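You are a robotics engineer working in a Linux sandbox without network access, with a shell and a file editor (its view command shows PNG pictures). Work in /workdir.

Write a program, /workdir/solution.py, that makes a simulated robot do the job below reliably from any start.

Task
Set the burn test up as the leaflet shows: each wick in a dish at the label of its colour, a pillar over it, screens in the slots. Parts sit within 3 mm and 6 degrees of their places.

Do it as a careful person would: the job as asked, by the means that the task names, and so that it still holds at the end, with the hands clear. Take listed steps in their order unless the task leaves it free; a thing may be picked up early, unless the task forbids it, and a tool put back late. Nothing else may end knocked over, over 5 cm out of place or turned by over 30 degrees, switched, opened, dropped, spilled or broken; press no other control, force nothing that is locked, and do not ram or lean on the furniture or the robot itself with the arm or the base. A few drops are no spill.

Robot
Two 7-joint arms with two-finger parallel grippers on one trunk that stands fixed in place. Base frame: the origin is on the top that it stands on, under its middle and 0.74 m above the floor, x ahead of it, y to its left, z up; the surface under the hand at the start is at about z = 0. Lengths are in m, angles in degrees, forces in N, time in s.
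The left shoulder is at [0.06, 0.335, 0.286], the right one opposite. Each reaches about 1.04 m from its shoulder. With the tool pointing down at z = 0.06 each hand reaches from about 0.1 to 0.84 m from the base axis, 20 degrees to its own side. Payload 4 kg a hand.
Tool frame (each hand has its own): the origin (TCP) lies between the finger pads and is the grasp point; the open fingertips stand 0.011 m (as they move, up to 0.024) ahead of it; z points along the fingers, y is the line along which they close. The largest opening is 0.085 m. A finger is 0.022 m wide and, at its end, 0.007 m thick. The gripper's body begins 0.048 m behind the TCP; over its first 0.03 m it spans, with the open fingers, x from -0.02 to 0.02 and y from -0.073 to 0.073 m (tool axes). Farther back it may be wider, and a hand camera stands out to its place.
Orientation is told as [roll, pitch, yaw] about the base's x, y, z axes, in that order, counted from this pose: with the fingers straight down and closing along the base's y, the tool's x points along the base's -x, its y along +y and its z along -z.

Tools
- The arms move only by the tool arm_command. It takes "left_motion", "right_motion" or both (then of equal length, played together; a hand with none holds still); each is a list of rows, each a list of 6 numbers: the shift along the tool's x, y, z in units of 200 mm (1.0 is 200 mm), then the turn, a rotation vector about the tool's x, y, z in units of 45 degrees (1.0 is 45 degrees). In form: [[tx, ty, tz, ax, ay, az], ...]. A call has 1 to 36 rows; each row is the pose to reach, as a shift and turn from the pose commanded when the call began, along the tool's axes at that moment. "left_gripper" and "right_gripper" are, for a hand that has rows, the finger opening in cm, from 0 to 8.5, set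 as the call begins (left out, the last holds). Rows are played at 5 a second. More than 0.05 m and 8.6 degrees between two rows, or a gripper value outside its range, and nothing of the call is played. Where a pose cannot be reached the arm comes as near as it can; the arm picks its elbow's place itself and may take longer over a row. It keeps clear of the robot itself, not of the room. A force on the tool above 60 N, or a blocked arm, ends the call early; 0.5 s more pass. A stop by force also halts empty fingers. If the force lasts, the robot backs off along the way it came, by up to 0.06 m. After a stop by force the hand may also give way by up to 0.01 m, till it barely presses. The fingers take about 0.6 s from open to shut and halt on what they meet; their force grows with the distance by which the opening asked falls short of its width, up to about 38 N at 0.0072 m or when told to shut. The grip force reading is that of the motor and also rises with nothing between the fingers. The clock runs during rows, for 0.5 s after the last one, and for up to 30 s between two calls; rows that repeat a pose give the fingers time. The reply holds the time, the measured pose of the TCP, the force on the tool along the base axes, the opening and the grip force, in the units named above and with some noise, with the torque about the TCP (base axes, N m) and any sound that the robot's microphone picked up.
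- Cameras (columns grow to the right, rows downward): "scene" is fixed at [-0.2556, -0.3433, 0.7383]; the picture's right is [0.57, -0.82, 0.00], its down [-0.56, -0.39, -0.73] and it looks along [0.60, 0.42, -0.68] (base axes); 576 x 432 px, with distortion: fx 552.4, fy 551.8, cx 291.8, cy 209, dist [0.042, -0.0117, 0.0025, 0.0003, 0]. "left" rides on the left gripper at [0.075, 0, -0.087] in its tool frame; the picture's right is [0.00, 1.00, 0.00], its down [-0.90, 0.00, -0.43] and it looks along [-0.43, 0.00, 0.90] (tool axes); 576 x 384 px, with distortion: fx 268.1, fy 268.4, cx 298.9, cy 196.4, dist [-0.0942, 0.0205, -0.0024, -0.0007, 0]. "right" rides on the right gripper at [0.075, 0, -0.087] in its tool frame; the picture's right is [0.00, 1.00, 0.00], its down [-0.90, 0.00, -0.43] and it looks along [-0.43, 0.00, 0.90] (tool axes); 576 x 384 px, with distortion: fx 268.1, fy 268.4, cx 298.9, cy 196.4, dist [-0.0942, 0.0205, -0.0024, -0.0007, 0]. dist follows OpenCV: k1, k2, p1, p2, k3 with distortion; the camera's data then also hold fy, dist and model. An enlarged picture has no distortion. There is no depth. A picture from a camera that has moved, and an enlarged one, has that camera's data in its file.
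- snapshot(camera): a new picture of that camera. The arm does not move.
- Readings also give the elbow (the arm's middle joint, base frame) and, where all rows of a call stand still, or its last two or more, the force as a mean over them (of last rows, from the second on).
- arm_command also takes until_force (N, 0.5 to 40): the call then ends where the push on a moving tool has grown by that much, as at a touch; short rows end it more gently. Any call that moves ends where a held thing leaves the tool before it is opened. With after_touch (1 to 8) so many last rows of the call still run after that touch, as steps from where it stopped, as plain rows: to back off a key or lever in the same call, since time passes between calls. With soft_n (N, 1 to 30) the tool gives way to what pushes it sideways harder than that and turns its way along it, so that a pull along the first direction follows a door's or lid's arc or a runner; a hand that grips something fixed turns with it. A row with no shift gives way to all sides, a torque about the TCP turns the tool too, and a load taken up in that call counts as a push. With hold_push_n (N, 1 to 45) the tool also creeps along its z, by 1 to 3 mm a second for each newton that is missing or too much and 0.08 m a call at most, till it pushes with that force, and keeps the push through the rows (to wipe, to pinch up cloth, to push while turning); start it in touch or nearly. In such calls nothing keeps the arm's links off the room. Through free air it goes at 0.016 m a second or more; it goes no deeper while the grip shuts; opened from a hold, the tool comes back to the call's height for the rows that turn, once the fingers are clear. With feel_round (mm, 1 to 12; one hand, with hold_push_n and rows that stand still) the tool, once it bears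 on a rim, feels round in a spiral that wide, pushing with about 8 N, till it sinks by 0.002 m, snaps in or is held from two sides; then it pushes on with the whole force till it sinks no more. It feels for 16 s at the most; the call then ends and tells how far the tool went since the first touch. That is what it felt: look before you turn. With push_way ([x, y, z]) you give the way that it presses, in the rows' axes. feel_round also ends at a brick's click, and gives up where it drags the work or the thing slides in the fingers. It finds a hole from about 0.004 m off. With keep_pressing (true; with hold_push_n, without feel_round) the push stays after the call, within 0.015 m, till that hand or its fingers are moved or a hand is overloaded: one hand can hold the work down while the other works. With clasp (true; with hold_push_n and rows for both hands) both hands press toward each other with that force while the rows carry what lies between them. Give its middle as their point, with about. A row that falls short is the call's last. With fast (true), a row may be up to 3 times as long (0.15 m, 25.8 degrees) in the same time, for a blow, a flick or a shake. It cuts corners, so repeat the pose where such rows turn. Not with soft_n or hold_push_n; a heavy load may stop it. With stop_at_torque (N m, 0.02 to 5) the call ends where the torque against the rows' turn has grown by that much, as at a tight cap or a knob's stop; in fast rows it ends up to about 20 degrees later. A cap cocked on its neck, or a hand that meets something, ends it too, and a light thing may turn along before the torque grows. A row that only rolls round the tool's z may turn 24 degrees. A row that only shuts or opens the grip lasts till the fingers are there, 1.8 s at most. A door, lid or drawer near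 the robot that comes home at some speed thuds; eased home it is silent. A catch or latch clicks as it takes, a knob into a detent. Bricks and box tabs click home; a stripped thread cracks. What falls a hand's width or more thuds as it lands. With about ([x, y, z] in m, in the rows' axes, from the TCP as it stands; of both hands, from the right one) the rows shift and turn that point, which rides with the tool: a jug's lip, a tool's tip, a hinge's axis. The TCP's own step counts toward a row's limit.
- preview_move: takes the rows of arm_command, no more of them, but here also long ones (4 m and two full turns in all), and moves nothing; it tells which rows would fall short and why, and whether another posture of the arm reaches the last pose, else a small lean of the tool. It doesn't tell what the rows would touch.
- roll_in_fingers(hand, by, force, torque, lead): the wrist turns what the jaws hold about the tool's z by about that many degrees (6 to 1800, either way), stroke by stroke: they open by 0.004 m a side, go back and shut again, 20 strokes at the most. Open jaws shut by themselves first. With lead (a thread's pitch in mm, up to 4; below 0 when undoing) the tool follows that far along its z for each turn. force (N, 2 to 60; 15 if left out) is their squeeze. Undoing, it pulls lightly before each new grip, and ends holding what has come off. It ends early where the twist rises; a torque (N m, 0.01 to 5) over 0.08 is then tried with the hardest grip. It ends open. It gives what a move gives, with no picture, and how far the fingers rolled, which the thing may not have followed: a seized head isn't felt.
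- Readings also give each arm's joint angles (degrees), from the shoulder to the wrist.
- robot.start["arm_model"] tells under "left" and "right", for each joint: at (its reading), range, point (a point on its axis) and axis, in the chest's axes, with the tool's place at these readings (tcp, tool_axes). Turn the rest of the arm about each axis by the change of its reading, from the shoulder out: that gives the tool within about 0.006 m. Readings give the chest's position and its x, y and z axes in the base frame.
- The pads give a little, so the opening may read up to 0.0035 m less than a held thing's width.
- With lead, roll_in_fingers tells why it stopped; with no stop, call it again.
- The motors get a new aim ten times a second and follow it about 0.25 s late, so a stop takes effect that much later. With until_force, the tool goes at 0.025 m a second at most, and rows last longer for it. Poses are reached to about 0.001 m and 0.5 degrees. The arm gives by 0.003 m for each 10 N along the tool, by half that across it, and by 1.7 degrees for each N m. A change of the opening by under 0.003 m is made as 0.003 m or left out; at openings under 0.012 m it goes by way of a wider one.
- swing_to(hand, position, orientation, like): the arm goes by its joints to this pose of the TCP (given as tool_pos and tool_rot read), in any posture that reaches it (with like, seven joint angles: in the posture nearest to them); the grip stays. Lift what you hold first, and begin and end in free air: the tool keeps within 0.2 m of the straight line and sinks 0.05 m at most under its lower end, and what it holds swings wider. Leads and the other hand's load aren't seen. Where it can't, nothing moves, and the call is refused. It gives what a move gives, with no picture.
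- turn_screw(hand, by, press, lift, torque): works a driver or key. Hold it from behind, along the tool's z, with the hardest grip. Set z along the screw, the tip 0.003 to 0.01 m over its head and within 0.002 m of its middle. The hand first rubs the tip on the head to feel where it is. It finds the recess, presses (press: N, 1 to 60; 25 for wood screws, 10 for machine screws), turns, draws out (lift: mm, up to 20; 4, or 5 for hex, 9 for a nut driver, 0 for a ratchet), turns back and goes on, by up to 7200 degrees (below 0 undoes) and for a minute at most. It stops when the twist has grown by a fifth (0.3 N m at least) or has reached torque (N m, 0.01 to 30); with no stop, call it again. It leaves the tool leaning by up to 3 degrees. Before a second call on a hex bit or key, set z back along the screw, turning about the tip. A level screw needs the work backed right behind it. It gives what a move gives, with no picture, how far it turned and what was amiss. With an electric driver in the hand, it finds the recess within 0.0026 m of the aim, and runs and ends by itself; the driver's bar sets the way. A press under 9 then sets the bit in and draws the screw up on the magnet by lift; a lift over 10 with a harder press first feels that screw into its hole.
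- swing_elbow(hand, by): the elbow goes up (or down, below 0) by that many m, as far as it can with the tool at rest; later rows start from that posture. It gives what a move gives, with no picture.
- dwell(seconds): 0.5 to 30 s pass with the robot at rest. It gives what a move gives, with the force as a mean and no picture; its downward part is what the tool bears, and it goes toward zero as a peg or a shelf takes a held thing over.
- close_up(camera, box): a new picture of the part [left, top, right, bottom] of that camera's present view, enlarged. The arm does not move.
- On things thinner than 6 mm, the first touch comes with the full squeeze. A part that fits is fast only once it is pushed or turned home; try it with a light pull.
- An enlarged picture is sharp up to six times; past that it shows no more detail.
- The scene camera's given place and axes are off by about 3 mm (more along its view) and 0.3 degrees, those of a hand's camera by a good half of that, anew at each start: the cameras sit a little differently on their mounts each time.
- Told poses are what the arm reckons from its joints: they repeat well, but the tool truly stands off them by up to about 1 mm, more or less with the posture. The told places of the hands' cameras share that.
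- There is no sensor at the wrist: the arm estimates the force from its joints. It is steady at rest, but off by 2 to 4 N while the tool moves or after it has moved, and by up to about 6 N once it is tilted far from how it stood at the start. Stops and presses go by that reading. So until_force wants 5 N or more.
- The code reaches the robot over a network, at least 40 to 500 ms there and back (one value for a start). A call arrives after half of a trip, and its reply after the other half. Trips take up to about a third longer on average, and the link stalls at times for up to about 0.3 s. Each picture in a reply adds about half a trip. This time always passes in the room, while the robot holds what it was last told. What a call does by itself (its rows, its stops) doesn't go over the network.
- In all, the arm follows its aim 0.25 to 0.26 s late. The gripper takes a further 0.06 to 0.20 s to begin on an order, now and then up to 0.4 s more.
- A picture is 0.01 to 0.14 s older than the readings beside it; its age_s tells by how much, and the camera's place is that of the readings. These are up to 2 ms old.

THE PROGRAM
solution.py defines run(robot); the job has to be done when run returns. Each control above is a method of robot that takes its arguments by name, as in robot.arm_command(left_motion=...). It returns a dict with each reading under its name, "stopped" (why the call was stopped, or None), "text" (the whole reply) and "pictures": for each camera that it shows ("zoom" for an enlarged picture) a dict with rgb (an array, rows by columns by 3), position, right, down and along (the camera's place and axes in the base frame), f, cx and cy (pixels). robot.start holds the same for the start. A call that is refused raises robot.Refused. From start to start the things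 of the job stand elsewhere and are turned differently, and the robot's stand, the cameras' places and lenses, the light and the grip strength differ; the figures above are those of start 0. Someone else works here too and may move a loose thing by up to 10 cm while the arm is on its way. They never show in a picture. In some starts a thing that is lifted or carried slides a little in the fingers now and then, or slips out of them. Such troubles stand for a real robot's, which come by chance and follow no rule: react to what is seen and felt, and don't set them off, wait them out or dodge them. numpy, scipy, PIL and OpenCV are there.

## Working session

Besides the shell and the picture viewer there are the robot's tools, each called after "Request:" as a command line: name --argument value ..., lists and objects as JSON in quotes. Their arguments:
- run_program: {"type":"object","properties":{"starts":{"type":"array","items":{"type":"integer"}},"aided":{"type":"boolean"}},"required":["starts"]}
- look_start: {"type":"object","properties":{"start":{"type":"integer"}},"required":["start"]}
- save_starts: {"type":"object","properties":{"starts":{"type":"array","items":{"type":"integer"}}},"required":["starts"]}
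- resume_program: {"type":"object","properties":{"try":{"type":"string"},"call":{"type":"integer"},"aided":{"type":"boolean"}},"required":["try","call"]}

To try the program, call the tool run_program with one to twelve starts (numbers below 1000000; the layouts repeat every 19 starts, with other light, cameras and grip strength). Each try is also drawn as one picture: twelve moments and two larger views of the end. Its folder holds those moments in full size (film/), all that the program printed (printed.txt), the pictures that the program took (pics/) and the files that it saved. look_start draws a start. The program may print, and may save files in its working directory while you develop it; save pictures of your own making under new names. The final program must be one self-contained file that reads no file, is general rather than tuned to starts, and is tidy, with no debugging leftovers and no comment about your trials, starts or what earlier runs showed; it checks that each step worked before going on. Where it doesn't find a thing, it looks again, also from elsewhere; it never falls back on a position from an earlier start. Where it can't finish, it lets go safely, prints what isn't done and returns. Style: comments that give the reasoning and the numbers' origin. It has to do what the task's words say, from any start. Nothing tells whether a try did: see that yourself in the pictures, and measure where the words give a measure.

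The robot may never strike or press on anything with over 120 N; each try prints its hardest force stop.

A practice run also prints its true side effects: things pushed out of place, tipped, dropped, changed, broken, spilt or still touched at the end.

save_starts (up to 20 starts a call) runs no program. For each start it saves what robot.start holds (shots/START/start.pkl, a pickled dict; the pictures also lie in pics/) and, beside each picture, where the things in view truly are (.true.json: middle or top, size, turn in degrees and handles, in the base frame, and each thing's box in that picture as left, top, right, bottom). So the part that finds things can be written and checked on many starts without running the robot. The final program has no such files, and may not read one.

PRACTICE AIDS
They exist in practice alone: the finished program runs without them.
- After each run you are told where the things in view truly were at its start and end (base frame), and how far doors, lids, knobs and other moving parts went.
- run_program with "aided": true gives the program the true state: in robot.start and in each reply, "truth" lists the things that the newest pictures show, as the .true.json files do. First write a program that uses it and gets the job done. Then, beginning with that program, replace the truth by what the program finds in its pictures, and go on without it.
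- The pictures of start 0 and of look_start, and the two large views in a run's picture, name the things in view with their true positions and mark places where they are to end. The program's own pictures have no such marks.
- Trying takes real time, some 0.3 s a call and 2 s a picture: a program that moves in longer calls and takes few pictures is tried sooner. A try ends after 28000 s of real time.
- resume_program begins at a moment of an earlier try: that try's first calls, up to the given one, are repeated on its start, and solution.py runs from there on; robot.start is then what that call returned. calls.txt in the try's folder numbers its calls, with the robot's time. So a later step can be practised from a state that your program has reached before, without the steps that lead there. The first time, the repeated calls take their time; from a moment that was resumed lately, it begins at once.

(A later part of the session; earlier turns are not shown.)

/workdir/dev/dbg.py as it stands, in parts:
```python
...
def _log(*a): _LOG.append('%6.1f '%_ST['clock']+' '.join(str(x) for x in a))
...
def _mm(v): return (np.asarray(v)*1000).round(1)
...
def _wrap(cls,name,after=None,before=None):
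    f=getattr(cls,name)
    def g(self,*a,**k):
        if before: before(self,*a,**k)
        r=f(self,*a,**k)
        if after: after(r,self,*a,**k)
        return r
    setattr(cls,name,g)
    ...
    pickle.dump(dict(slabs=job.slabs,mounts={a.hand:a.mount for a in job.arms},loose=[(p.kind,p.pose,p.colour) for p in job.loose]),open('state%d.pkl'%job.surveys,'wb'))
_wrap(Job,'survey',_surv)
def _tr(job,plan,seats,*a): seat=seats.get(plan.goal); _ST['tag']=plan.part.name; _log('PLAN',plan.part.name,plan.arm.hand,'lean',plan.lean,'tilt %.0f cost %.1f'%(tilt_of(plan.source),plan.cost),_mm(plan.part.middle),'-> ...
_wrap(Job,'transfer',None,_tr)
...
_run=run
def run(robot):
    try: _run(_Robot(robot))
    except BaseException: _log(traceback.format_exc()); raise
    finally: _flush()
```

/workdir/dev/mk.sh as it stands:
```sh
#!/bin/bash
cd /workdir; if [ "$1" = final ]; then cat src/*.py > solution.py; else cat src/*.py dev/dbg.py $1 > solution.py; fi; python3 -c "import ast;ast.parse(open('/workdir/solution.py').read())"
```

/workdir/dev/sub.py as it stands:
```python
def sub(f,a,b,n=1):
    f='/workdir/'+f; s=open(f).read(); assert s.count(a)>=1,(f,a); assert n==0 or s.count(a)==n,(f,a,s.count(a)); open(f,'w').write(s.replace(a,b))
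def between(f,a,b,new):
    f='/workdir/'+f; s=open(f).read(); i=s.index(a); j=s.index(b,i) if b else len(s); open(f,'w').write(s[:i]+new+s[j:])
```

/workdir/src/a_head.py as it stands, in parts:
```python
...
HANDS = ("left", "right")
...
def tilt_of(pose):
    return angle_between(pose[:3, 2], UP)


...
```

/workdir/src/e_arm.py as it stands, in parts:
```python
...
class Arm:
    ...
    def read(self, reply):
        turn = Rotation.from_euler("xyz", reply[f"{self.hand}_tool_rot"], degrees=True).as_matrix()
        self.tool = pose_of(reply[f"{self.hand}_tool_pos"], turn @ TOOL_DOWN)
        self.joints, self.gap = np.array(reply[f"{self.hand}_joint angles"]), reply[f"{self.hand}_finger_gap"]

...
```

```bash
cd /workdir; (python3 dev/tplan.py "range(0,19,2)" > /tmp/p0.txt 2>&1 &  python3 dev/tplan.py "range(1,19,2)" > /tmp/p1.txt 2>&1; wait); cat /tmp/p0.txt /tmp/p1.txt | cut -c1-260; grep -n "DROP\|PRINT\|SURVEY" runs/018_start45/log.txt | cut -c1-200 | head -30; head -5 runs/018_start45/calls.txt
```

```text
0 [-61.  59. -17.  90. -14.  69. 128.][46. 53.  0. 97.  1. 80.  1.] | wL< 50 c3.5 h60 | [ 58.  54.  -0.  84. -39.  56. -22.][-41.  71. -48. 101. -10.  50. 124.] | pL< -60 c4.4 h105 4s
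2 STAGE right -120 c1.0 [ 0.2   0.26  0.01  0.7   0.7  -0.13] | [-53.  67. -49. 128.  27.  46. 118.][ 44.  51.   0. 104. -27.  72. -14.] | wL< 50 c3.4 h60 15s
4 d< 40 c2.3 h45 | [-74.  61. -35.  91.   6.  64. 133.][ 34.  57.   0. 103. -20.  78.  -7.] | wL< 60 c3.5 h130 7s
6 STAGE left -100 c1.7 [ 0.29  0.41  0.02  0.7  -0.7  -0.13] | [ 55.  78.  -0.  37. -52.  66. 103.][ 48.  55.  -0.  93. -74.  51. -42.] | wL> 50 c3.0 h60 10s
8  5s
10 [-72.  61. -35.  89.   9.  67. 136.][ 57.  57.   0. 102.  37.  76.  14.] | wL< 60 c3.5 h80 | STAGE left -150 c4.5 [ 0.19  0.44  0.02 -0.7   0.7  -0.13] | [-117.   65.  -32.  124.   -2.   48.  128.][ 56.  44.   0. 111.  -1.  65.  -1.] | wL< 40 c4.4 h60 12s
12 STAGE right -130 c1.7 [ 0.14  0.46  0.01 -0.7   0.7  -0.13] | [-142.   67.  -49.  129.   27.   45.  116.][ 18.  50.   0. 107. -52.  62. -23.] | wL< 50 c3.8 h60 12s
14 [  95.   55.    0.   85.   33.   62. -111.][ 62.  57.   0. 103.  16.  79.   6.] | pL< 60 c7.2 h105 6s
16 [  96.   49.    0.   99.   47.   44. -129.][ 54.  58.   0. 101.  14.  80.   6.] | pL< 60 c4.5 h105 4s
18 STAGE left 100 c1.0 [ 0.37  0.04  0.01 -0.7   0.7  -0.13] | [  82.   56.   18.   88.   22.   56. -130.][ 34.  58.   0.  99. -46.  75. -18.] | wL> 60 c3.2 h60 | [ 64.  49.  -0.  91. -37.  39. -36.][-45.  76. -44. 106.  -3.  63. 134.] | pL< -70 c5.9 h105 17s
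1 STAGE left 100 c1.0 [ 0.15 -0.18  0.01  0.    0.99 -0.13] | [ 102.   51.   40.  131. -134.   48.  137.][-24.  56.   0. 110. -56.  67. -13.] | wL< 60 c4.7 h130 | [ 46.  54. -19.  89. -11.  55. 130.][ 50.  57.  -0. 104.  12.  79.   4.] | pL< 60 c4.2 h105 24s
3 STAGE left -100 c1.2 [ 0.38  0.24  0.01 -0.99  0.   -0.13] | [  78.   59.    0.   77.   52.   49. -115.][73. 70.  0. 63. 47. 90. 38.] | wL> 60 c3.0 h60 9s
5  8s
7  4s
9  4s
11  4s
13 [-78.  62. -35.  86.   9.  69. 136.][-14.  56.   0. 108. -35.  73. -10.] | wL< 60 c4.4 h60 | STAGE left 100 c2.3 [ 0.44 -0.18  0.01 -0.99  0.   -0.13] | [  70.   56.    0.   86.   60.   41. -118.][-16.  58.   0. 100. -46.  75. -18.] | wL< 60 c2.9 h130 14s
15 [-68.  66. -33.  72.   7.  78. 137.][ -8.  56.   0. 108. -26.  74.  -8.] | wL< 60 c3.7 h80 | [ 23.  53. -39. 108.   0.  36. 137.][  8.  57.   0. 106.   0.  77.   0.] | pL< 60 c4.6 h105 8s
17 STAGE left 110 c1.4 [ 0.25  0.41  0.03 -0.   -1.    0.  ] | [ 63.  60.  -1.  76. -70.  29.  80.][ 50.  54.   0.  94. -57.  63. -35.] | pL> 50 c3.9 h105 23s
10:  93.1 SURVEY [('dish', [445.0, 403.0, 18.0], 0), ('dish', [351.0, 434.0, 19.0], 0), ('dish', [265.0, 424.0, 19.0], 0), ('red wick', [269.0, 484.0, 43.0], 0), ('blue wick', [467.0, 520.0, 42.0], 0)
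46: 180.8 DROP dish 12 13 [353.2 238.1  77.3]
52: 190.2 PRINT Trouble: dropped a dish
61: 265.9 SURVEY [('dish', [347.0, 227.0, 32.0], 19), ('dish', [265.0, 424.0, 19.0], 0), ('blue wick', [467.0, 520.0, 42.0], 0), ('green wick', [317.0, 543.0, 43.0], 0), ('red wick', [269.0, 484.0, 43
71: 285.9 DROP dish 7 8 [264.5 196.7  79.1]
77: 295.5 PRINT Trouble: dropped a dish
86: 371.6 SURVEY [('dish', [265.0, 196.0, 34.0], 0), ('dish', [265.0, 424.0, 19.0], 0), ('red wick', [269.0, 484.0, 43.0], 0), ('green wick', [317.0, 542.0, 43.0], 0), ('blue wick', [467.0, 519.0, 42.
201: 593.7 DROP wick 10 22 [309.4 371.  129.6]
207: 603.5 PRINT Trouble: dropped a wick
220: 681.7 SURVEY [('red wick', [308.0, 370.0, 34.0], 0), ('pillar', [148.0, -16.0, 26.0], 0), ('pillar', [318.0, -45.0, 35.0], 0), ('pillar', [260.0, -90.0, 35.0], 0), ('screen', [383.0, -45.0, 56.0]
229: 699.1 DROP wick 2 16 [312.  371.9 110.2]
235: 708.3 PRINT Trouble: dropped a wick
248: 788.3 SURVEY [('red wick', [308.0, 370.0, 34.0], 0), ('pillar', [148.0, -15.0, 26.0], 0), ('pillar', [260.0, -90.0, 35.0], 0), ('pillar', [318.0, -45.0, 35.0], 0), ('screen', [383.0, -45.0, 56.0]
391:1089.7 DROP screen 7 15 [454.8  51.2 148.9]
397:1100.3 PRINT Trouble: dropped a screen
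409:1170.0 SURVEY [('screen', [71.0, 4.0, 58.0], 2)]
410:1170.0 PRINT Trouble: there is no free way to move a screen
422:1238.8 SURVEY []
423:1238.8 PRINT Trouble: a screen is not in sight
435:1310.1 SURVEY []
436:1310.1 PRINT Trouble: a screen is not in sight
448:1382.1 SURVEY [('screen', [71.0, 4.0, 58.0], 1)]
449:1382.1 PRINT Trouble: there is no free way to move a screen
461:1452.5 SURVEY []
462:1452.5 PRINT Trouble: a screen is not in sight
474:1523.8 SURVEY []
475:1523.8 PRINT Trouble: a screen is not in sight
487:1595.8 SURVEY [('screen', [70.0, 4.0, 57.0], 1)]
488:1595.8 PRINT Trouble: there is no free way to move a screen
491:1601.7 PRINT Not done: screen
1 0.9 s arm_command
2 8.3 s swing_to
3 9.4 s arm_command
4 9.8 s close_up
5 12.8 s arm_command
```

```bash
cd /workdir; dev/mk.sh; sed -n 389,399p runs/018_start45/log.txt | cut -c1-170; for s in 50 43; do grep -n -A6 "DROP" runs/018_start$s/log.txt | cut -c1-130 | tail -32; done
```

```text
1087.5    mv#534 r [446.8 -45.6  97.4] e [-0.1 -0.1  0.6] 0.3deg F [ 0.7 -0.3  3.3] gap 2.7 q [36 36 -1 98  2 44 52] 
1089.7    mv#535 r [454.8  51.2 148.9] e [ 0.2 -0.3 -0.1] 0.4deg F [-1.   0.8  2.2] gap 2.7 q [42 40 -3 79  3 61 49] 
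1089.7 DROP screen 7 15 [454.8  51.2 148.9]
1091.5    mv#536 r [454.3  51.4 149.2] e [-0.3 -0.1  0.2] 0.4deg F [-0.6  0.9  3.1] gap 18.0 q [42 40 -3 79  3 60 49] 
1093.6    mv#537 r [454.3  51.4 149.2] e [-0.3 -0.1  0.2] 0.4deg F [-0.7  1.   3. ] gap 0.0 q [42 40 -3 79  3 60 49] 
1095.6    mv#538 r [454.3  51.4 149.1] e [-0.3 -0.1  0.1] 0.4deg F [-0.6  1.   3.1] gap 18.0 q [42 40 -3 79  3 60 49] 
1098.1    mv#539 r [453.4  51.5 198.1] e [-0.3  0.1 -0.9] 0.4deg F [ 0.4 -0.2  0.6] gap 18.0 q [43 37 -3 75  2 68 50] 
1100.3    mv#540 r [453.7  51.1 198.2] e [ 0.  -0.3 -0.8] 0.4deg F [0.5 0.5 1.5] gap 85.3 q [43 37 -2 75  2 68 50] 
1100.3 PRINT Trouble: dropped a screen
1108.8    swing#542 r [ 440. -160.  320.] dq 1
1129.4    swing#557 l [440. 480. 320.] dq 1
172: 409.2 DROP wick 11 15 [356.1 268.8 129.4]
173- 410.9    mv#198 l [356.4 268.9 129.4] e [-0.4 -0.3 -0.2] 0.3deg F [ 0.5 -0.8 -0.2] gap 18.1 q [  4  22 -10 118   5  50  -4] 
174- 412.8    mv#199 l [356.4 268.9 129.4] e [-0.4 -0.3 -0.2] 0.3deg F [ 0.4 -0.8 -0.3] gap 0.0 q [  4  22 -10 118   5  50  -4] 
175- 414.8    mv#200 l [356.4 268.9 129.4] e [-0.4 -0.3 -0.2] 0.3deg F [ 0.6 -0.8 -0.3] gap 18.1 q [  4  22 -10 118   5  50  -4] 
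176- 416.2    mv#201 l [365.2 267.3 179.2] e [-0.   0.1  0.4] 0.4deg F [1.2 0.1 1.3] gap 18.1 q [  4  18 -10 113   4  60  -2] 
177- 418.4    mv#202 l [365.2 267.3 178.8] e [-0.   0.1  0. ] 0.3deg F [1.2 0.1 1.5] gap 85.3 q [  4  18 -10 113   4  60  -2] 
178- 418.4 PRINT Trouble: dropped a wick
--
228: 561.3 DROP pillar 9 23 [143.6 -85.9 153.7]
229- 562.8   TEXT  [[1.0, 0.0, 0.0], [0.0, 1.0, 0.0], [0.0, 0.0, 1.0]] heard: thud
230- 562.8    mv#288 l [143.6 -86.  153.7] e [ 0.2 -0.2  0. ] 0.2deg F [ 1.1  1.5 -0.2] gap 51.7 q [ 79  26   0 104   0  50   4] 
231- 565.0    mv#289 l [143.6 -86.  153.7] e [ 0.2 -0.2  0. ] 0.2deg F [ 1.   1.5 -0.2] gap 33.6 q [ 79  26   0 104   0  50   4] 
232- 566.7    mv#290 l [143.6 -86.  153.6] e [ 0.2 -0.2 -0.1] 0.2deg F [ 1.   1.4 -0.2] gap 51.7 q [ 79  26   0 104   0  50   4] 
233- 568.2    mv#291 l [143.8 -86.3 204.3] e [ 0.4 -0.5  0.6] 0.2deg F [0.7 1.2 0.4] gap 51.9 q [ 78  22   0 100   0  58   4] 
234- 570.1    mv#292 l [143.6 -85.8 203.8] e [ 0.2 -0.   0.1] 0.2deg F [0.3 1.3 1. ] gap 85.3 q [ 78  22   0 100   0  58   4] 
--
258: 656.8 DROP pillar 18 19 [299.3  -0.6 153.7]
259- 658.5    mv#354 l [299.2  -0.9 153.8] e [-0.1  0.   0.1] 0.3deg F [-0.2 -0.4  1.1] gap 51.7 q [ 57  24   4 107  -2  49   8] 
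260- 660.5    mv#355 l [299.2  -0.9 153.8] e [-0.1  0.   0.1] 0.3deg F [-0.3 -0.4  1.1] gap 33.6 q [ 57  24   4 107  -2  49   8] 
261- 662.2    mv#356 l [299.2  -0.9 153.8] e [-0.1  0.   0.1] 0.3deg F [-0.3 -0.4  1. ] gap 51.7 q [ 57  24   4 107  -2  49   8] 
262- 663.7    mv#357 l [299.2  -1.2 203.6] e [-0.1 -0.3 -0.1] 0.3deg F [ 1.6 -0.2  0.7] gap 51.7 q [ 57  20   4 103  -2  58   7] 
263- 665.4    mv#358 l [299.3  -1.2 203.4] e [ 0.  -0.3 -0.3] 0.3deg F [ 1.5 -0.2  0.7] gap 85.3 q [ 57  20   4 103  -2  58   7] 
264- 665.4 PRINT Trouble: dropped a pillar
20: 127.2 DROP dish 3 12 [448.  286.9  75.8]
21- 129.2    mv#52 l [448.1 287.   75.8] e [0.4 0.2 0.1] 0.1deg F [-0.9  1.7 -0.9] gap 68.1 q [  6  31  -1 115   1  34  -5] 
22- 131.1    mv#53 l [448.1 287.   75.8] e [0.4 0.2 0.1] 0.1deg F [-0.9  1.7 -1. ] gap 49.9 q [  6  31  -1 115   1  34  -5] 
23- 132.9    mv#54 l [448.1 287.   75.7] e [0.4 0.2 0. ] 0.1deg F [-0.9  1.6 -1. ] gap 68.1 q [  6  31  -1 115   1  34  -5] 
24- 134.6    mv#55 l [447.6 287.  125.8] e [-0.1  0.2  0.1] 0.1deg F [-0.1  0.7 -0.8] gap 68.1 q [  5  25  -1 112   1  42  -5] 
25- 136.6    mv#56 l [447.7 287.  125.4] e [ 0.   0.2 -0.3] 0.1deg F [-0.1  0.7 -0.9] gap 84.9 q [  5  25  -1 112   1  42  -5] 
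26- 136.6 PRINT Trouble: dropped a dish
--
38: 208.0 DROP dish 9 12 [423.4 210.8  75.7]
39- 209.7    mv#94 l [423.8 209.8  75.8] e [-0.2 -0.4  0.1] 0.0deg F [-0.6  2.5  0.3] gap 68.1 q [ 14  31  -5 117   5  33 -13] 
40- 211.5    mv#95 l [423.8 209.8  75.7] e [-0.2 -0.4  0. ] 0.0deg F [-0.7  2.5  0.4] gap 49.9 q [ 14  31  -5 117   5  33 -13] 
41- 213.3    mv#96 l [423.8 209.8  75.7] e [-0.2 -0.4  0. ] 0.1deg F [-0.6  2.5  0.3] gap 68.1 q [ 14  31  -5 117   5  33 -13] 
42- 215.0    mv#97 l [423.8 210.4 125.5] e [-0.2  0.2 -0.2] 0.0deg F [-0.4  1.8 -0.8] gap 68.1 q [ 13  25  -6 114   4  42 -12] 
43- 216.9    mv#98 l [423.8 210.3 125.8] e [-0.2  0.1  0.1] 0.0deg F [-0.5  1.7 -0.8] gap 85.1 q [ 13  25  -6 114   4  42 -12] 
44- 216.9 PRINT Trouble: dropped a dish
--
162: 495.5 DROP wick 16 26 [391.7 237.3 174. ]
163- 497.1    mv#238 l [392.  237.5 174.2] e [-0.4 -0.1 -0.4] 0.2deg F [-0.2  1.7  0.4] gap 17.9 q [  8  22  -9 107   3  61  -7] 
164- 498.9    mv#239 l [392.  237.5 174.1] e [-0.4 -0.1 -0.5] 0.2deg F [-0.2  1.6  0.5] gap 0.0 q [  8  22  -9 107   3  61  -7] 
165- 500.8    mv#240 l [392.  237.6 174.1] e [-0.4  0.  -0.5] 0.2deg F [-0.3  1.5  0.4] gap 17.9 q [  8  22  -9 107   3  61  -7] 
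166- 502.4    mv#241 l [401.  236.1 224. ] e [0.1 0.3 0.2] 0.1deg F [ 0.4  1.8 -0.6] gap 17.9 q [  8  19  -9 101   2  70  -6] 
167- 504.7    mv#242 l [401.  236.2 223.6] e [ 0.1  0.4 -0.2] 0.2deg F [ 0.3  1.7 -0.5] gap 85.1 q [  8  19  -9 101   2  70  -6] 
168- 504.7 PRINT Trouble: dropped a wick
```

Request:
resume_program --try "018_start45" --call 540 --aided true

```text
start 45: the program crashed; ended at 1101 s after 0 calls; force stops 0; side effects: none; picture: runs/019_start45/film.png
truly, at the start (base frame, m): burn test slab middle [0.347, 0.213, 0.012], turned 18.0 degrees; drip dish middle [0.265, 0.425, 0.019], turned -90.0 degrees; red test wick middle [0.269, 0.485, 0.043], turned -139.0 degrees; test pillar middle [0.148, -0.015, 0.026], turned 126.0 degrees; drip dish middle [0.351, 0.435, 0.019], turned 22.0 degrees; green test wick middle [0.317, 0.543, 0.043], turned 145.0 degrees; test pillar middle [0.26, -0.09, 0.035], turned -90.0 degrees; drip dish middle [0.445, 0.404, 0.019], turned 25.0 degrees; blue test wick middle [0.467, 0.52, 0.043], turned 124.0 degrees; test pillar middle [0.318, -0.045, 0.035], turned -90.0 degrees; draught screen middle [0.384, -0.045, 0.057], turned -90.0 degrees; draught screen middle [0.449, -0.045, 0.057], turned -90.0 degrees; burn test leaflet middle [0.63, 0.25, 0.133], turned -89.0 degrees; screen board middle [0.35, -0.045, 0.014], turned -90.0 degrees; dish board middle [0.35, 0.465, 0.005], turned -90.0 degrees; green t-shirt middle [0.344, -0.293, 0.036], its own corners (two of the hem, then the upper outer ends) [[0.264, -0.29, 0.003], [0.339, -0.271, 0.002], [0.362, -0.393, 0.001], [0.284, -0.222, 0.003]], the middle of its top edge [0.437, -0.347, 0.002], 18% lying open
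truly, at the end (base frame, m): burn test slab middle [0.347, 0.213, 0.012], turned 18.0 degrees; drip dish middle [0.249, 0.19, 0.025], turned -41.0 degrees; test pillar middle [0.249, 0.19, 0.048], turned 159.0 degrees; drip dish middle [0.344, 0.221, 0.025], turned -31.0 degrees; green test wick middle [0.344, 0.221, 0.053], turned 76.0 degrees; test pillar middle [0.439, 0.25, 0.048], turned -43.0 degrees; drip dish middle [0.439, 0.251, 0.025], turned -2.0 degrees; blue test wick middle [0.439, 0.25, 0.053], turned 84.0 degrees; test pillar middle [0.344, 0.221, 0.048], turned -57.0 degrees; draught screen middle [0.296, 0.201, 0.056], turned -72.0 degrees; draught screen middle [0.421, 0.121, 0.002], turned -176.0 degrees; screen board middle [0.35, -0.045, 0.014], turned -90.0 degrees; burn test leaflet middle [0.63, 0.25, 0.133], turned -89.0 degrees; dish board middle [0.35, 0.465, 0.005], turned -90.0 degrees; green t-shirt middle [0.344, -0.293, 0.036], its own corners (two of the hem, then the upper outer ends) [[0.264, -0.29, 0.003], [0.339, -0.271, 0.002], [0.362, -0.393, 0.001], [0.284, -0.222, 0.003]], the middle of its top edge [0.437, -0.347, 0.002], 18% lying open; yellow tea towel middle [0.332, 0.743, 0.021], its own corners [[0.427, 0.824, 0.001], [0.379, 0.736, 0.001], [0.384, 0.652, 0.001], [0.159, 0.799, 0.001]], 24% lying open
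Traceback (most recent call last):
  File "solution.py", line 1931, in run
    try: _run(_Robot(robot))
         ~~~~^^^^^^^^^^^^^^^
  File "solution.py", line 1825, in run
    job = Job(robot)
  File "solution.py", line 1462, in __init__
    self.robot, self.arms = robot, [Arm(robot, hand) for hand in HANDS]
                                    ~~~^^^^^^^^^^^^^
  File "solution.py", line 943, in __init__
    self.lens = start["pictures"][hand]
                ~~~~~~~~~~~~~~~~~^^^^^^
KeyError: 'left'
```

```bash
cd /workdir; cat > /tmp/e.py <<'EOF'
exec(open('/workdir/dev/sub.py').read())
sub('dev/dbg.py','''def run(robot):
    try:''','''def run(robot):
    if 'left' not in robot.start.get('pictures',{}):
        robot.start['pictures']={h:robot.snapshot(camera=h)['pictures'][h] for h in HANDS}
    try:''')
EOF
python3 /tmp/e.py; dev/mk.sh
```

```text
(no output)
```

Request:
resume_program --try "018_start45" --call 540 --aided true

```text
start 45: the program crashed; ended at 1246 s after 61 calls; force stops 0; side effects: none; picture: runs/020_start45/film.png
truly, at the start (base frame, m): burn test slab middle [0.347, 0.213, 0.012], turned 18.0 degrees; drip dish middle [0.265, 0.425, 0.019], turned -90.0 degrees; red test wick middle [0.269, 0.485, 0.043], turned -139.0 degrees; test pillar middle [0.148, -0.015, 0.026], turned 126.0 degrees; drip dish middle [0.351, 0.435, 0.019], turned 22.0 degrees; green test wick middle [0.317, 0.543, 0.043], turned 145.0 degrees; test pillar middle [0.26, -0.09, 0.035], turned -90.0 degrees; drip dish middle [0.445, 0.404, 0.019], turned 25.0 degrees; blue test wick middle [0.467, 0.52, 0.043], turned 124.0 degrees; test pillar middle [0.318, -0.045, 0.035], turned -90.0 degrees; draught screen middle [0.384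, -0.045, 0.057], turned -90.0 degrees; draught screen middle [0.449, -0.045, 0.057], turned -90.0 degrees; burn test leaflet middle [0.63, 0.25, 0.133], turned -89.0 degrees; screen board middle [0.35, -0.045, 0.014], turned -90.0 degrees; dish board middle [0.35, 0.465, 0.005], turned -90.0 degrees; green t-shirt middle [0.344, -0.293, 0.036], its own corners (two of the hem, then the upper outer ends) [[0.264, -0.29, 0.003], [0.339, -0.271, 0.002], [0.362, -0.393, 0.001], [0.284, -0.222, 0.003]], the middle of its top edge [0.437, -0.347, 0.002], 18% lying open
truly, at the end (base frame, m): burn test slab middle [0.347, 0.213, 0.012], turned 18.0 degrees; drip dish middle [0.249, 0.19, 0.025], turned -41.0 degrees; red test wick middle [0.249, 0.19, 0.053], turned 143.0 degrees; test pillar middle [0.249, 0.19, 0.048], turned 159.0 degrees; drip dish middle [0.344, 0.221, 0.025], turned -31.0 degrees; green test wick middle [0.344, 0.221, 0.053], turned 76.0 degrees; test pillar middle [0.439, 0.25, 0.048], turned -43.0 degrees; drip dish middle [0.439, 0.251, 0.025], turned -2.0 degrees; test pillar middle [0.344, 0.221, 0.048], turned -57.0 degrees; draught screen middle [0.296, 0.201, 0.056], turned -72.0 degrees; draught screen middle [0.421, 0.121, 0.002], turned -176.0 degrees; screen board middle [0.35, -0.045, 0.014], turned -90.0 degrees; dish board middle [0.35, 0.465, 0.005], turned -90.0 degrees; green t-shirt middle [0.344, -0.293, 0.036], its own corners (two of the hem, then the upper outer ends) [[0.264, -0.29, 0.003], [0.339, -0.271, 0.002], [0.362, -0.393, 0.001], [0.284, -0.222, 0.003]], the middle of its top edge [0.437, -0.347, 0.002], 18% lying open; burn test leaflet middle [0.63, 0.25, 0.133], turned -89.0 degrees
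Traceback (most recent call last):
  File "solution.py", line 1933, in run
    try: _run(_Robot(robot))
         ~~~~^^^^^^^^^^^^^^^
  File "solution.py", line 1828, in run
    job.work()
    ~~~~~~~~^^
  File "solution.py", line 1816, in work
    self.survey()
    ~~~~~~~~~~~^^
  File "solution.py", line 1875, in g
    r=f(self,*a,**k)
  File "solution.py", line 1539, in survey
    if self.filled and not self.inspect(self.exposed()):
                           ~~~~~~~~~~~~^^^^^^^^^^^^^^^^
  File "solution.py", line 1875, in g
    r=f(self,*a,**k)
  File "solution.py", line 1650, in inspect
    pose, edges = fit(outline_of(goal), goal.pose, views, (2, 2, 2, 5, 5, 1), goal.pose[:3, 3])
                  ~~~^^^^^^^^^^^^^^^^^^^^^^^^^^^^^^^^^^^^^^^^^^^^^^^^^^^^^^^^^^^^^^^^^^^^^^^^^^
  File "solution.py", line 1914, in fit
    g=_ST['seats'].pop(0); p=Part(g.kind,r[0],g.colour); q=Part(g.kind,pose,g.colour)
IndexError: pop from empty list
```

```bash
cd /workdir; cat > /tmp/e.py <<'EOF'
exec(open('/workdir/dev/sub.py').read())
sub('dev/dbg.py',"_wrap(Job,'survey',_surv)","_wrap(Job,'survey',_surv)\n_wrap(Job,'gather',lambda r,job,*a:(_ST.update(job=job),_log('GATHER',[(p.name,_mm(p.middle).round().tolist(),round(tilt_of(p.pose))) for p in job.loose])))")
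EOF
python3 /tmp/e.py; dev/mk.sh; cut -c1-220 runs/020_start45/log.txt | head -40
```

```text
1107.9    swing#2 r [ 440. -160.  320.] dq 0
1128.7    swing#17 l [440. 480. 320.] dq 1
1154.0    swing#31 l [346.4 209.8 160. ] dq 2
1159.5    swing#33 l [346.4 209.8 160. ] dq 3
1165.1    swing#35 l [346.4 209.8 160. ] dq 3
1169.2    swing#37 l [330. 520. 360.] dq 8
1172.5    swing#38 r [346.4 209.8 160. ] dq 1
1178.9    swing#40 r [346.4 209.8 160. ] dq 0
1184.0    swing#42 r [346.4 209.8 160. ] dq 0
1184.0   strays dish [([452.0, 103.0, 10.0], 96), ([399.0, 97.0, 22.0], 74), ([345.0, 223.0, 50.0], 118)]
1184.0   strays wick []
1184.0   strays screen [([420.0, 121.0, -0.0], 87)]
1184.0 INSPECT ['pillar', 'pillar', 'screen']
1221.9    swing#44 r [ 360. -300.  360.] dq 11
1230.1    swing#45 l [296.9 203.1 160. ] dq 1
1237.3    swing#50 l [296.9 203.1 160. ] dq 2
1244.3    swing#55 l [296.9 203.1 160. ] dq 4
1244.3   fit v18 pillar 0.75 moved [-0.  -0.  -0.1] 0.0deg err [  2.5  -8.8 -22.1] tilt 0.0/0 CHECK n3
1244.3   fit v19 pillar 0.82 moved [-0.   0.4 -0.3] 0.1deg err [-0.1 -0.7 -0.4] tilt 0.1/0 CHECK n3
1244.3   fit v20 screen 0.77 moved [-0.1  0.8 -0.2] 0.1deg err [48.  19.7 13.2] tilt 0.1/4 yaw 18.0/-72.0 CHECK n3
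1244.3 Traceback (most recent call last):
  File "solution.py", line 1933, in run
    try: _run(_Robot(robot))
         ~~~~^^^^^^^^^^^^^^^
  File "solution.py", line 1828, in run
    job.work()
    ~~~~~~~~^^
  File "solution.py", line 1816, in work
    self.survey()
    ~~~~~~~~~~~^^
  File "solution.py", line 1875, in g
    r=f(self,*a,**k)
  File "solution.py", line 1539, in survey
    if self.filled and not self.inspect(self.exposed()):
                           ~~~~~~~~~~~~^^^^^^^^^^^^^^^^
  File "solution.py", line 1875, in g
    r=f(self,*a,**k)
  File "solution.py", line 1650, in inspect
    pose, edges = fit(outline_of(goal), goal.pose, views, (2, 2, 2, 5, 5, 1), goal.pose[:3, 3])
                  ~~~^^^^^^^^^^^^^^^^^^^^^^^^^^^^^^^^^^^^^^^^^^^^^^^^^^^^^^^^^^^^^^^^^^^^^^^^^^
```

Request:
resume_program --try "018_start45" --call 540 --aided true

```text
start 45: the program ran to its end; ended at 2504 s after 705 calls; force stops 0; side effects: none; picture: runs/021_start45/film.png
truly, at the start (base frame, m): burn test slab middle [0.347, 0.213, 0.012], turned 18.0 degrees; drip dish middle [0.265, 0.425, 0.019], turned -90.0 degrees; red test wick middle [0.269, 0.485, 0.043], turned -139.0 degrees; test pillar middle [0.148, -0.015, 0.026], turned 126.0 degrees; drip dish middle [0.351, 0.435, 0.019], turned 22.0 degrees; green test wick middle [0.317, 0.543, 0.043], turned 145.0 degrees; test pillar middle [0.26, -0.09, 0.035], turned -90.0 degrees; drip dish middle [0.445, 0.404, 0.019], turned 25.0 degrees; blue test wick middle [0.467, 0.52, 0.043], turned 124.0 degrees; test pillar middle [0.318, -0.045, 0.035], turned -90.0 degrees; draught screen middle [0.384, -0.045, 0.057], turned -90.0 degrees; draught screen middle [0.449, -0.045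, 0.057], turned -90.0 degrees; burn test leaflet middle [0.63, 0.25, 0.133], turned -89.0 degrees; screen board middle [0.35, -0.045, 0.014], turned -90.0 degrees; dish board middle [0.35, 0.465, 0.005], turned -90.0 degrees; green t-shirt middle [0.344, -0.293, 0.036], its own corners (two of the hem, then the upper outer ends) [[0.264, -0.29, 0.003], [0.339, -0.271, 0.002], [0.362, -0.393, 0.001], [0.284, -0.222, 0.003]], the middle of its top edge [0.437, -0.347, 0.002], 18% lying open
truly, at the end (base frame, m): burn test slab middle [0.347, 0.213, 0.012], turned 18.0 degrees; drip dish middle [0.249, 0.19, 0.025], turned -41.0 degrees; red test wick middle [0.249, 0.19, 0.053], turned 143.0 degrees; test pillar middle [0.249, 0.19, 0.048], turned 159.0 degrees; drip dish middle [0.344, 0.221, 0.025], turned -31.0 degrees; green test wick middle [0.344, 0.221, 0.053], turned 76.0 degrees; test pillar middle [0.439, 0.25, 0.048], turned -43.0 degrees; drip dish middle [0.439, 0.251, 0.025], turned -2.0 degrees; test pillar middle [0.344, 0.221, 0.048], turned -57.0 degrees; draught screen middle [0.296, 0.201, 0.056], turned -72.0 degrees; draught screen middle [0.361, 0.1, 0.002], turned -159.0 degrees; green t-shirt middle [0.344, -0.293, 0.036], its own corners (two of the hem, then the upper outer ends) [[0.264, -0.29, 0.003], [0.339, -0.271, 0.002], [0.362, -0.393, 0.001], [0.284, -0.222, 0.003]], the middle of its top edge [0.437, -0.347, 0.002], 18% lying open; burn test leaflet middle [0.63, 0.25, 0.133], turned -89.0 degrees; dish board middle [0.35, 0.465, 0.005], turned -90.0 degrees; screen board middle [0.35, -0.045, 0.014], turned -90.0 degrees
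1257 Trouble: the dish is not where it was
1368 Trouble: the dish is not where it was
1482 Trouble: the left arm was stopped: stopped in row 12 (left hand): the held thing left the tool; the commanded pose is now the measured one
1552 Trouble: there is no free way to move a screen
1644 Trouble: there is no free way to move a screen
1734 Trouble: there is no free way to move a screen
1825 Trouble: there is no free way to move a screen
1920 Trouble: there is no free way to move a screen
2013 Trouble: there is no free way to move a screen
2106 Trouble: there is no free way to move a screen
2201 Trouble: there is no free way to move a screen
2294 Trouble: there is no free way to move a screen
2386 Trouble: there is no free way to move a screen
2480 Trouble: there is no free way to move a screen
2504 Not done: screen
```

```bash
cd /workdir; grep -v "swing#" runs/021_start45/log.txt | cut -c1-230 | head -120
```

```text
1184.0   strays dish [([452.0, 103.0, 9.0], 96), ([399.0, 96.0, 22.0], 74), ([346.0, 224.0, 54.0], 116)]
1184.0   strays wick []
1184.0   strays pillar [([439.0, 250.0, 48.0], 1)]
1184.0   strays screen [([420.0, 121.0, -0.0], 87)]
1184.0 GATHER [('dish', [452.0, 103.0, 9.0], 96), ('dish', [399.0, 96.0, 22.0], 74), ('dish', [346.0, 224.0, 53.0], 116), ('red wick', [449.0, -56.0, 18.0], 93), ('pillar', [439.0, 250.0, 50.0], 0), ('pillar', [250.0, 190.0, 50.0]
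1184.0 INSPECT ['pillar', 'pillar', 'screen']
1244.1   slab v18 0.70 n886 [ 0.   0.1 -0. ] 0.01deg
1244.1   fit v19 pillar 0.83 moved [ 0.1  0.3 -0.1] 0.2deg err [ 0.2 -0.6 -0.1] tilt 0.2/0 CHECK n3
1244.1   fit v20 pillar 0.75 moved [-0.5 -1.  -0.1] 0.1deg err [-0.3 -0.3 -0.1] tilt 0.1/0 CHECK n3
1244.1   fit v21 screen 0.61 moved [-2.3 -0.4 -1.2] 4.3deg err [-0.4 -0.8 -0.7] tilt 4.3/4 yaw 108.2/-72.0 CHECK n3
1256.9    mv#62 r [326.4 164.6 129.4] e [-0.  -0.7  0. ] 0.2deg F [-0.8 -0.9  0.9] gap 85.3 q [60 43 -2 76  2 61 91] 
1256.9   fit v30 dish 0.08 moved [ 0.3  2.2 -0.1] 0.1deg err [  13.2 -145.5  -15.7] tilt 96.4/0
1256.9   fit v30 dish 0.07 moved [-1.2  1.3 -0.7] 0.6deg err [  12.1 -144.2  -16.4] tilt 96.2/0
1256.9 PRINT Trouble: the dish is not where it was
1305.5   strays dish [([20.0, 371.0, 65.0], 90), ([-18.0, 376.0, 25.0], 90), ([-31.0, 211.0, 14.0], 42), ([406.0, 98.0, 24.0], 55)]
1305.5   strays wick []
1305.5   strays screen [([421.0, 119.0, -0.0], 91)]
1305.5 GATHER [('dish', [20.0, 371.0, 65.0], 90), ('pillar', [344.0, 221.0, 50.0], 0), ('screen', [421.0, 119.0, 2.0], 90)]
1305.5 INSPECT ['pillar', 'pillar', 'pillar', 'screen']
1358.7   slab v43 0.70 n878 [-0.2  0.  -0. ] 0.01deg
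1358.7   fit v44 pillar 0.84 moved [0.2 0.4 0. ] 0.0deg err [ 0.  -0.6  0. ] tilt 0.0/0 CHECK n3
1358.7   fit v45 pillar 0.81 moved [-0.1  0.7 -0. ] 0.2deg err [-0.2 -0.5 -0. ] tilt 0.2/0 CHECK n3
1358.7   fit v46 pillar 0.79 moved [-0.6 -1.  -0.2] 0.2deg err [-0.5 -0.3 -0.2] tilt 0.2/0 CHECK n3
1358.7   fit v47 screen 0.61 moved [-2.5 -0.3 -0.9] 3.9deg err [-0.8 -0.7 -0.5] tilt 3.9/4 yaw 107.8/-72.0 CHECK n3
1368.4   fit v58 dish 0.09 moved [ 1.  -1.7  0.1] 0.2deg err [-227.8  179.1   40.4] tilt 89.7/0
1368.4   fit v58 dish 0.09 moved [-1.9 -1.1 -0.2] 1.6deg err [-229.7  178.    40.2] tilt 91.2/0
1368.4 PRINT Trouble: the dish is not where it was
1414.3   strays screen [([421.0, 121.0, -1.0], 88)]
1414.3 GATHER [('screen', [421.0, 121.0, 2.0], 90)]
1414.3 INSPECT ['pillar', 'pillar', 'pillar', 'screen']
1444.7   slab v71 0.70 n877 [-0.1  0.1  0.2] 0.01deg
1444.7   fit v72 pillar 0.83 moved [0.3 0.4 0.1] 0.2deg err [ 0.3 -0.6  0.3] tilt 0.2/0 CHECK n3
1444.7   fit v73 pillar 0.78 moved [-0.1  0.7  0.1] 0.3deg err [-0.  -0.5  0.3] tilt 0.3/0 CHECK n3
1444.7   fit v74 pillar 0.79 moved [-0.6 -1.   0. ] 0.1deg err [-0.4 -0.3  0.2] tilt 0.1/0 CHECK n3
1444.7   fit v75 screen 0.60 moved [-2.3 -0.3 -0.9] 4.0deg err [-0.6 -0.7 -0.3] tilt 4.0/4 yaw 107.8/-72.0 CHECK n3
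1444.7 SURVEY [('screen', [421.0, 121.0, 2.0], 90)]
1444.7 PLAN screen left lean 80 tilt 90 cost 3.1 [421.1 121.3   1.5] -> [376.  -30.  186.5] STATION
1462.5    mv#163 l [421.4 120.2  64.5] e [ 0.2 -0.4 -0.4] 0.3deg F [-1.3 -0.5 -1.7] gap 85.3 q [ 20  33  -5 116 -14  27  74] 
1462.5   fit v86 screen 0.91 moved [-0.3 -0.7 -2. ] 0.3deg err [-0.2 -0.4 -2.5] tilt 89.7/90 yaw 3.8/-176.0
1464.1    mv#165 l [421.  120.2  62.5] e [ 0.2  0.  -0.4] 0.4deg F [-1.5 -0.2 -2.2] gap 85.3 q [ 20  33  -5 116 -14  26  74] 
1467.0    mv#166 l [421.1 111.2  15.1] e [-0.3 -0.1 -0.6] 0.4deg F [-1.2  0.1 -1.3] gap 85.3 q [ 20  40  -6 117 -14  19  75] 
1470.2    mv#167 l [421.7 111.3  12.7] e [0.3 0.  4.9] 0.4deg F [-0.8 -0.1  0.1] gap 85.3 q [ 20  41  -6 117 -14  18  75] TOUCH
1471.2    mv#168 l [421.5 111.4  14.9] e [-0.2  0.1 -0.3] 0.1deg F [-1.6  0.8 -0.9] gap 85.3 q [ 20  40  -6 117 -14  19  75] 
1473.2    mv#169 l [421.5 111.4  15.4] e [-0.2  0.1  0.2] 0.5deg F [-2.4  0.8  1.8] gap 79.9 q [ 20  40  -6 117 -14  19  75] 
1476.3   STOPPED stopped in row 12 (left hand): the held thing left the tool; the commanded pose is now the measured one
1476.3    mv#170 l [384.6 101.8  87.1] e [  1.5 119.5 -11. ] 127.0deg F [-1.3 -0.2 -0.8] gap 70.4 q [ 20  34  -3 110 -22  45  55] stopped in row 12 (left hand): the held thing left the tool; the commanded pose is now the measured 
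1478.2    mv#171 l [384.5 101.8  87.3] e [-0.1  0.   0.2] 0.1deg F [-1.5 -0.5 -0.5] gap 85.3 q [ 20  34  -3 110 -22  45  55] 
1479.8    mv#172 l [395.3 113.9 134.9] e [0.3 0.4 0.3] 0.1deg F [-3.   0.9  1.4] gap 85.3 q [ 18  29  -2 106 -20  53  54] 
1481.5    mv#173 l [395.1 113.5 134.7] e [0.1 0.  0.1] 0.1deg F [-3.   0.6  1.2] gap 85.3 q [ 18  29  -2 106 -20  53  54] 
1481.5 PRINT Trouble: the left arm was stopped: stopped in row 12 (left hand): the held thing left the tool; the commanded pose is now the measured one
1521.1   strays screen [([361.0, 100.0, 1.0], 91)]
1521.1 GATHER [('screen', [361.0, 100.0, 2.0], 90)]
1521.1 INSPECT ['pillar', 'pillar', 'pillar', 'screen']
1552.3   slab v99 0.71 n877 [0.  0.1 0. ] 0.01deg
1552.3   fit v100 pillar 0.85 moved [ 0.1  0.3 -0.1] 0.1deg err [ 0.1 -0.7 -0. ] tilt 0.1/0 CHECK n3
1552.3   fit v101 pillar 0.81 moved [-0.1  0.7 -0. ] 0.1deg err [ 0.  -0.5  0. ] tilt 0.1/0 CHECK n3
1552.3   fit v102 pillar 0.81 moved [-0.6 -1.  -0.2] 0.1deg err [-0.3 -0.3 -0.1] tilt 0.1/0 CHECK n3
1552.3   fit v103 screen 0.62 moved [-2.5 -0.4 -1. ] 4.0deg err [-0.7 -0.8 -0.4] tilt 4.0/4 yaw 108.1/-72.0 CHECK n3
1552.3 SURVEY [('screen', [361.0, 100.0, 2.0], 90)]
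1552.3 PRINT Trouble: there is no free way to move a screen
1614.3   strays screen [([360.0, 99.0, 0.0], 91), ([282.0, 84.0, 7.0], 87)]
1614.3 GATHER [('screen', [360.0, 99.0, 2.0], 90)]
1614.3 INSPECT ['pillar', 'pillar', 'pillar', 'screen']
1644.2   slab v126 0.70 n878 [-0.  -0.1 -0.2] 0.00deg
1644.2   fit v127 pillar 0.86 moved [-0.1  0.4 -0.1] 0.1deg err [-0.1 -0.7 -0.3] tilt 0.1/0 CHECK n3
1644.2   fit v128 pillar 0.81 moved [-0.2  0.7 -0. ] 0.2deg err [-0.1 -0.6 -0.3] tilt 0.2/0 CHECK n3
1644.2   fit v129 pillar 0.80 moved [-0.5 -1.  -0.2] 0.2deg err [-0.3 -0.4 -0.5] tilt 0.2/0 CHECK n3
1644.2   fit v130 screen 0.64 moved [-2.6 -0.3 -0.9] 3.8deg err [-0.8 -0.8 -0.6] tilt 3.8/4 yaw 107.9/-72.0 CHECK n3
1644.2 SURVEY [('screen', [360.0, 99.0, 2.0], 90)]
1644.2 PRINT Trouble: there is no free way to move a screen
1704.2   strays screen [([360.0, 101.0, -0.0], 88)]
1704.2 GATHER [('screen', [360.0, 101.0, 2.0], 90)]
1704.2 INSPECT ['pillar', 'pillar', 'pillar', 'screen']
1734.5   slab v153 0.70 n878 [-0.1  0.   0.1] 0.00deg
1734.5   fit v154 pillar 0.85 moved [ 0.2  0.5 -0. ] 0.1deg err [ 0.1 -0.6  0. ] tilt 0.1/0 CHECK n3
1734.5   fit v155 pillar 0.80 moved [-0.1  0.7  0.1] 0.2deg err [-0.  -0.5  0.1] tilt 0.2/0 CHECK n3
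1734.5   fit v156 pillar 0.79 moved [-0.6 -1.  -0. ] 0.2deg err [-0.4 -0.4  0. ] tilt 0.2/0 CHECK n3
1734.5   fit v157 screen 0.62 moved [-2.4 -0.3 -1.1] 4.1deg err [-0.7 -0.8 -0.6] tilt 4.1/4 yaw 108.0/-72.0 CHECK n3
1734.5 SURVEY [('screen', [360.0, 101.0, 2.0], 90)]
1734.5 PRINT Trouble: there is no free way to move a screen
1793.8   strays screen [([360.0, 101.0, -1.0], 88)]
1793.8 GATHER [('screen', [360.0, 101.0, 2.0], 90)]
1793.8 INSPECT ['pillar', 'pillar', 'pillar', 'screen']
1825.3   slab v180 0.70 n878 [0. 0. 0.] 0.01deg
1825.3   fit v181 pillar 0.85 moved [0.3 0.4 0.1] 0.1deg err [ 0.3 -0.6  0.1] tilt 0.1/0 CHECK n3
1825.3   fit v182 pillar 0.80 moved [-0.1  0.7  0.1] 0.3deg err [ 0.  -0.5  0.1] tilt 0.3/0 CHECK n3
1825.3   fit v183 pillar 0.79 moved [-0.6 -1.  -0.1] 0.1deg err [-0.3 -0.4 -0. ] tilt 0.1/0 CHECK n3
1825.3   fit v184 screen 0.61 moved [-2.2 -0.3 -1. ] 4.3deg err [-0.4 -0.7 -0.5] tilt 4.3/4 yaw 108.2/-72.0 CHECK n3
1825.3 SURVEY [('screen', [360.0, 101.0, 2.0], 90)]
1825.3 PRINT Trouble: there is no free way to move a screen
1889.4   strays screen [([360.0, 99.0, -0.0], 91)]
1889.4 GATHER [('screen', [360.0, 99.0, 2.0], 90)]
1889.4 INSPECT ['pillar', 'pillar', 'pillar', 'screen']
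1920.0   slab v207 0.70 n879 [-0.   0.1  0. ] 0.01deg
1920.0   fit v208 pillar 0.84 moved [0.2 0.4 0. ] 0.1deg err [ 0.1 -0.6  0. ] tilt 0.1/0 CHECK n3
1920.0   fit v209 pillar 0.81 moved [-0.1  0.7 -0.1] 0.2deg err [-0.  -0.4 -0.1] tilt 0.2/0 CHECK n3
1920.0   fit v210 pillar 0.78 moved [-0.6 -1.  -0.2] 0.1deg err [-0.4 -0.3 -0.2] tilt 0.1/0 CHECK n3
1920.0   fit v211 screen 0.61 moved [-2.4 -0.4 -1. ] 4.0deg err [-0.6 -0.7 -0.5] tilt 4.0/4 yaw 108.0/-72.0 CHECK n3
1920.0 SURVEY [('screen', [360.0, 99.0, 2.0], 90)]
1920.0 PRINT Trouble: there is no free way to move a screen
1982.3   strays screen [([360.0, 101.0, -0.0], 88)]
1982.3 GATHER [('screen', [360.0, 101.0, 2.0], 90)]
1982.3 INSPECT ['pillar', 'pillar', 'pillar', 'screen']
2013.0   slab v234 0.70 n883 [-0.1 -0.  -0.1] 0.00deg
2013.0   fit v235 pillar 0.84 moved [ 0.1  0.4 -0. ] 0.1deg err [-0.  -0.7 -0.1] tilt 0.1/0 CHECK n3
2013.0   fit v236 pillar 0.80 moved [-0.2  0.7 -0.2] 0.3deg err [-0.2 -0.6 -0.3] tilt 0.3/0 CHECK n3
2013.0   fit v237 pillar 0.79 moved [-0.5 -0.9 -0.2] 0.1deg err [-0.3 -0.3 -0.3] tilt 0.1/0 CHECK n3
2013.0   fit v238 screen 0.63 moved [-2.5 -0.3 -1.2] 4.1deg err [-0.8 -0.8 -0.8] tilt 4.1/4 yaw 107.8/-72.0 CHECK n3
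2013.0 SURVEY [('screen', [360.0, 101.0, 2.0], 90)]
2013.0 PRINT Trouble: there is no free way to move a screen
2074.7   strays screen [([361.0, 100.0, 1.0], 91)]
2074.7 GATHER [('screen', [361.0, 100.0, 2.0], 90)]
2074.7 INSPECT ['pillar', 'pillar', 'pillar', 'screen']
2105.7   slab v261 0.69 n878 [-0. -0. -0.] 0.01deg
2105.7   fit v262 pillar 0.84 moved [0.2 0.3 0. ] 0.2deg err [ 0.2 -0.7 -0. ] tilt 0.2/0 CHECK n3
2105.7   fit v263 pillar 0.77 moved [-0.1  0.8  0.1] 0.1deg err [-0.  -0.4  0. ] tilt 0.1/0 CHECK n3
2105.7   fit v264 pillar 0.75 moved [-0.6 -1.  -0.2] 0.3deg err [-0.4 -0.5 -0.2] tilt 0.3/0 CHECK n3
2105.7   fit v265 screen 0.62 moved [-2.7 -0.2 -1.2] 3.8deg err [-0.9 -0.7 -0.7] tilt 3.8/4 yaw 108.1/-72.0 CHECK n3
2105.7 SURVEY [('screen', [361.0, 100.0, 2.0], 90)]
2105.7 PRINT Trouble: there is no free way to move a screen
```

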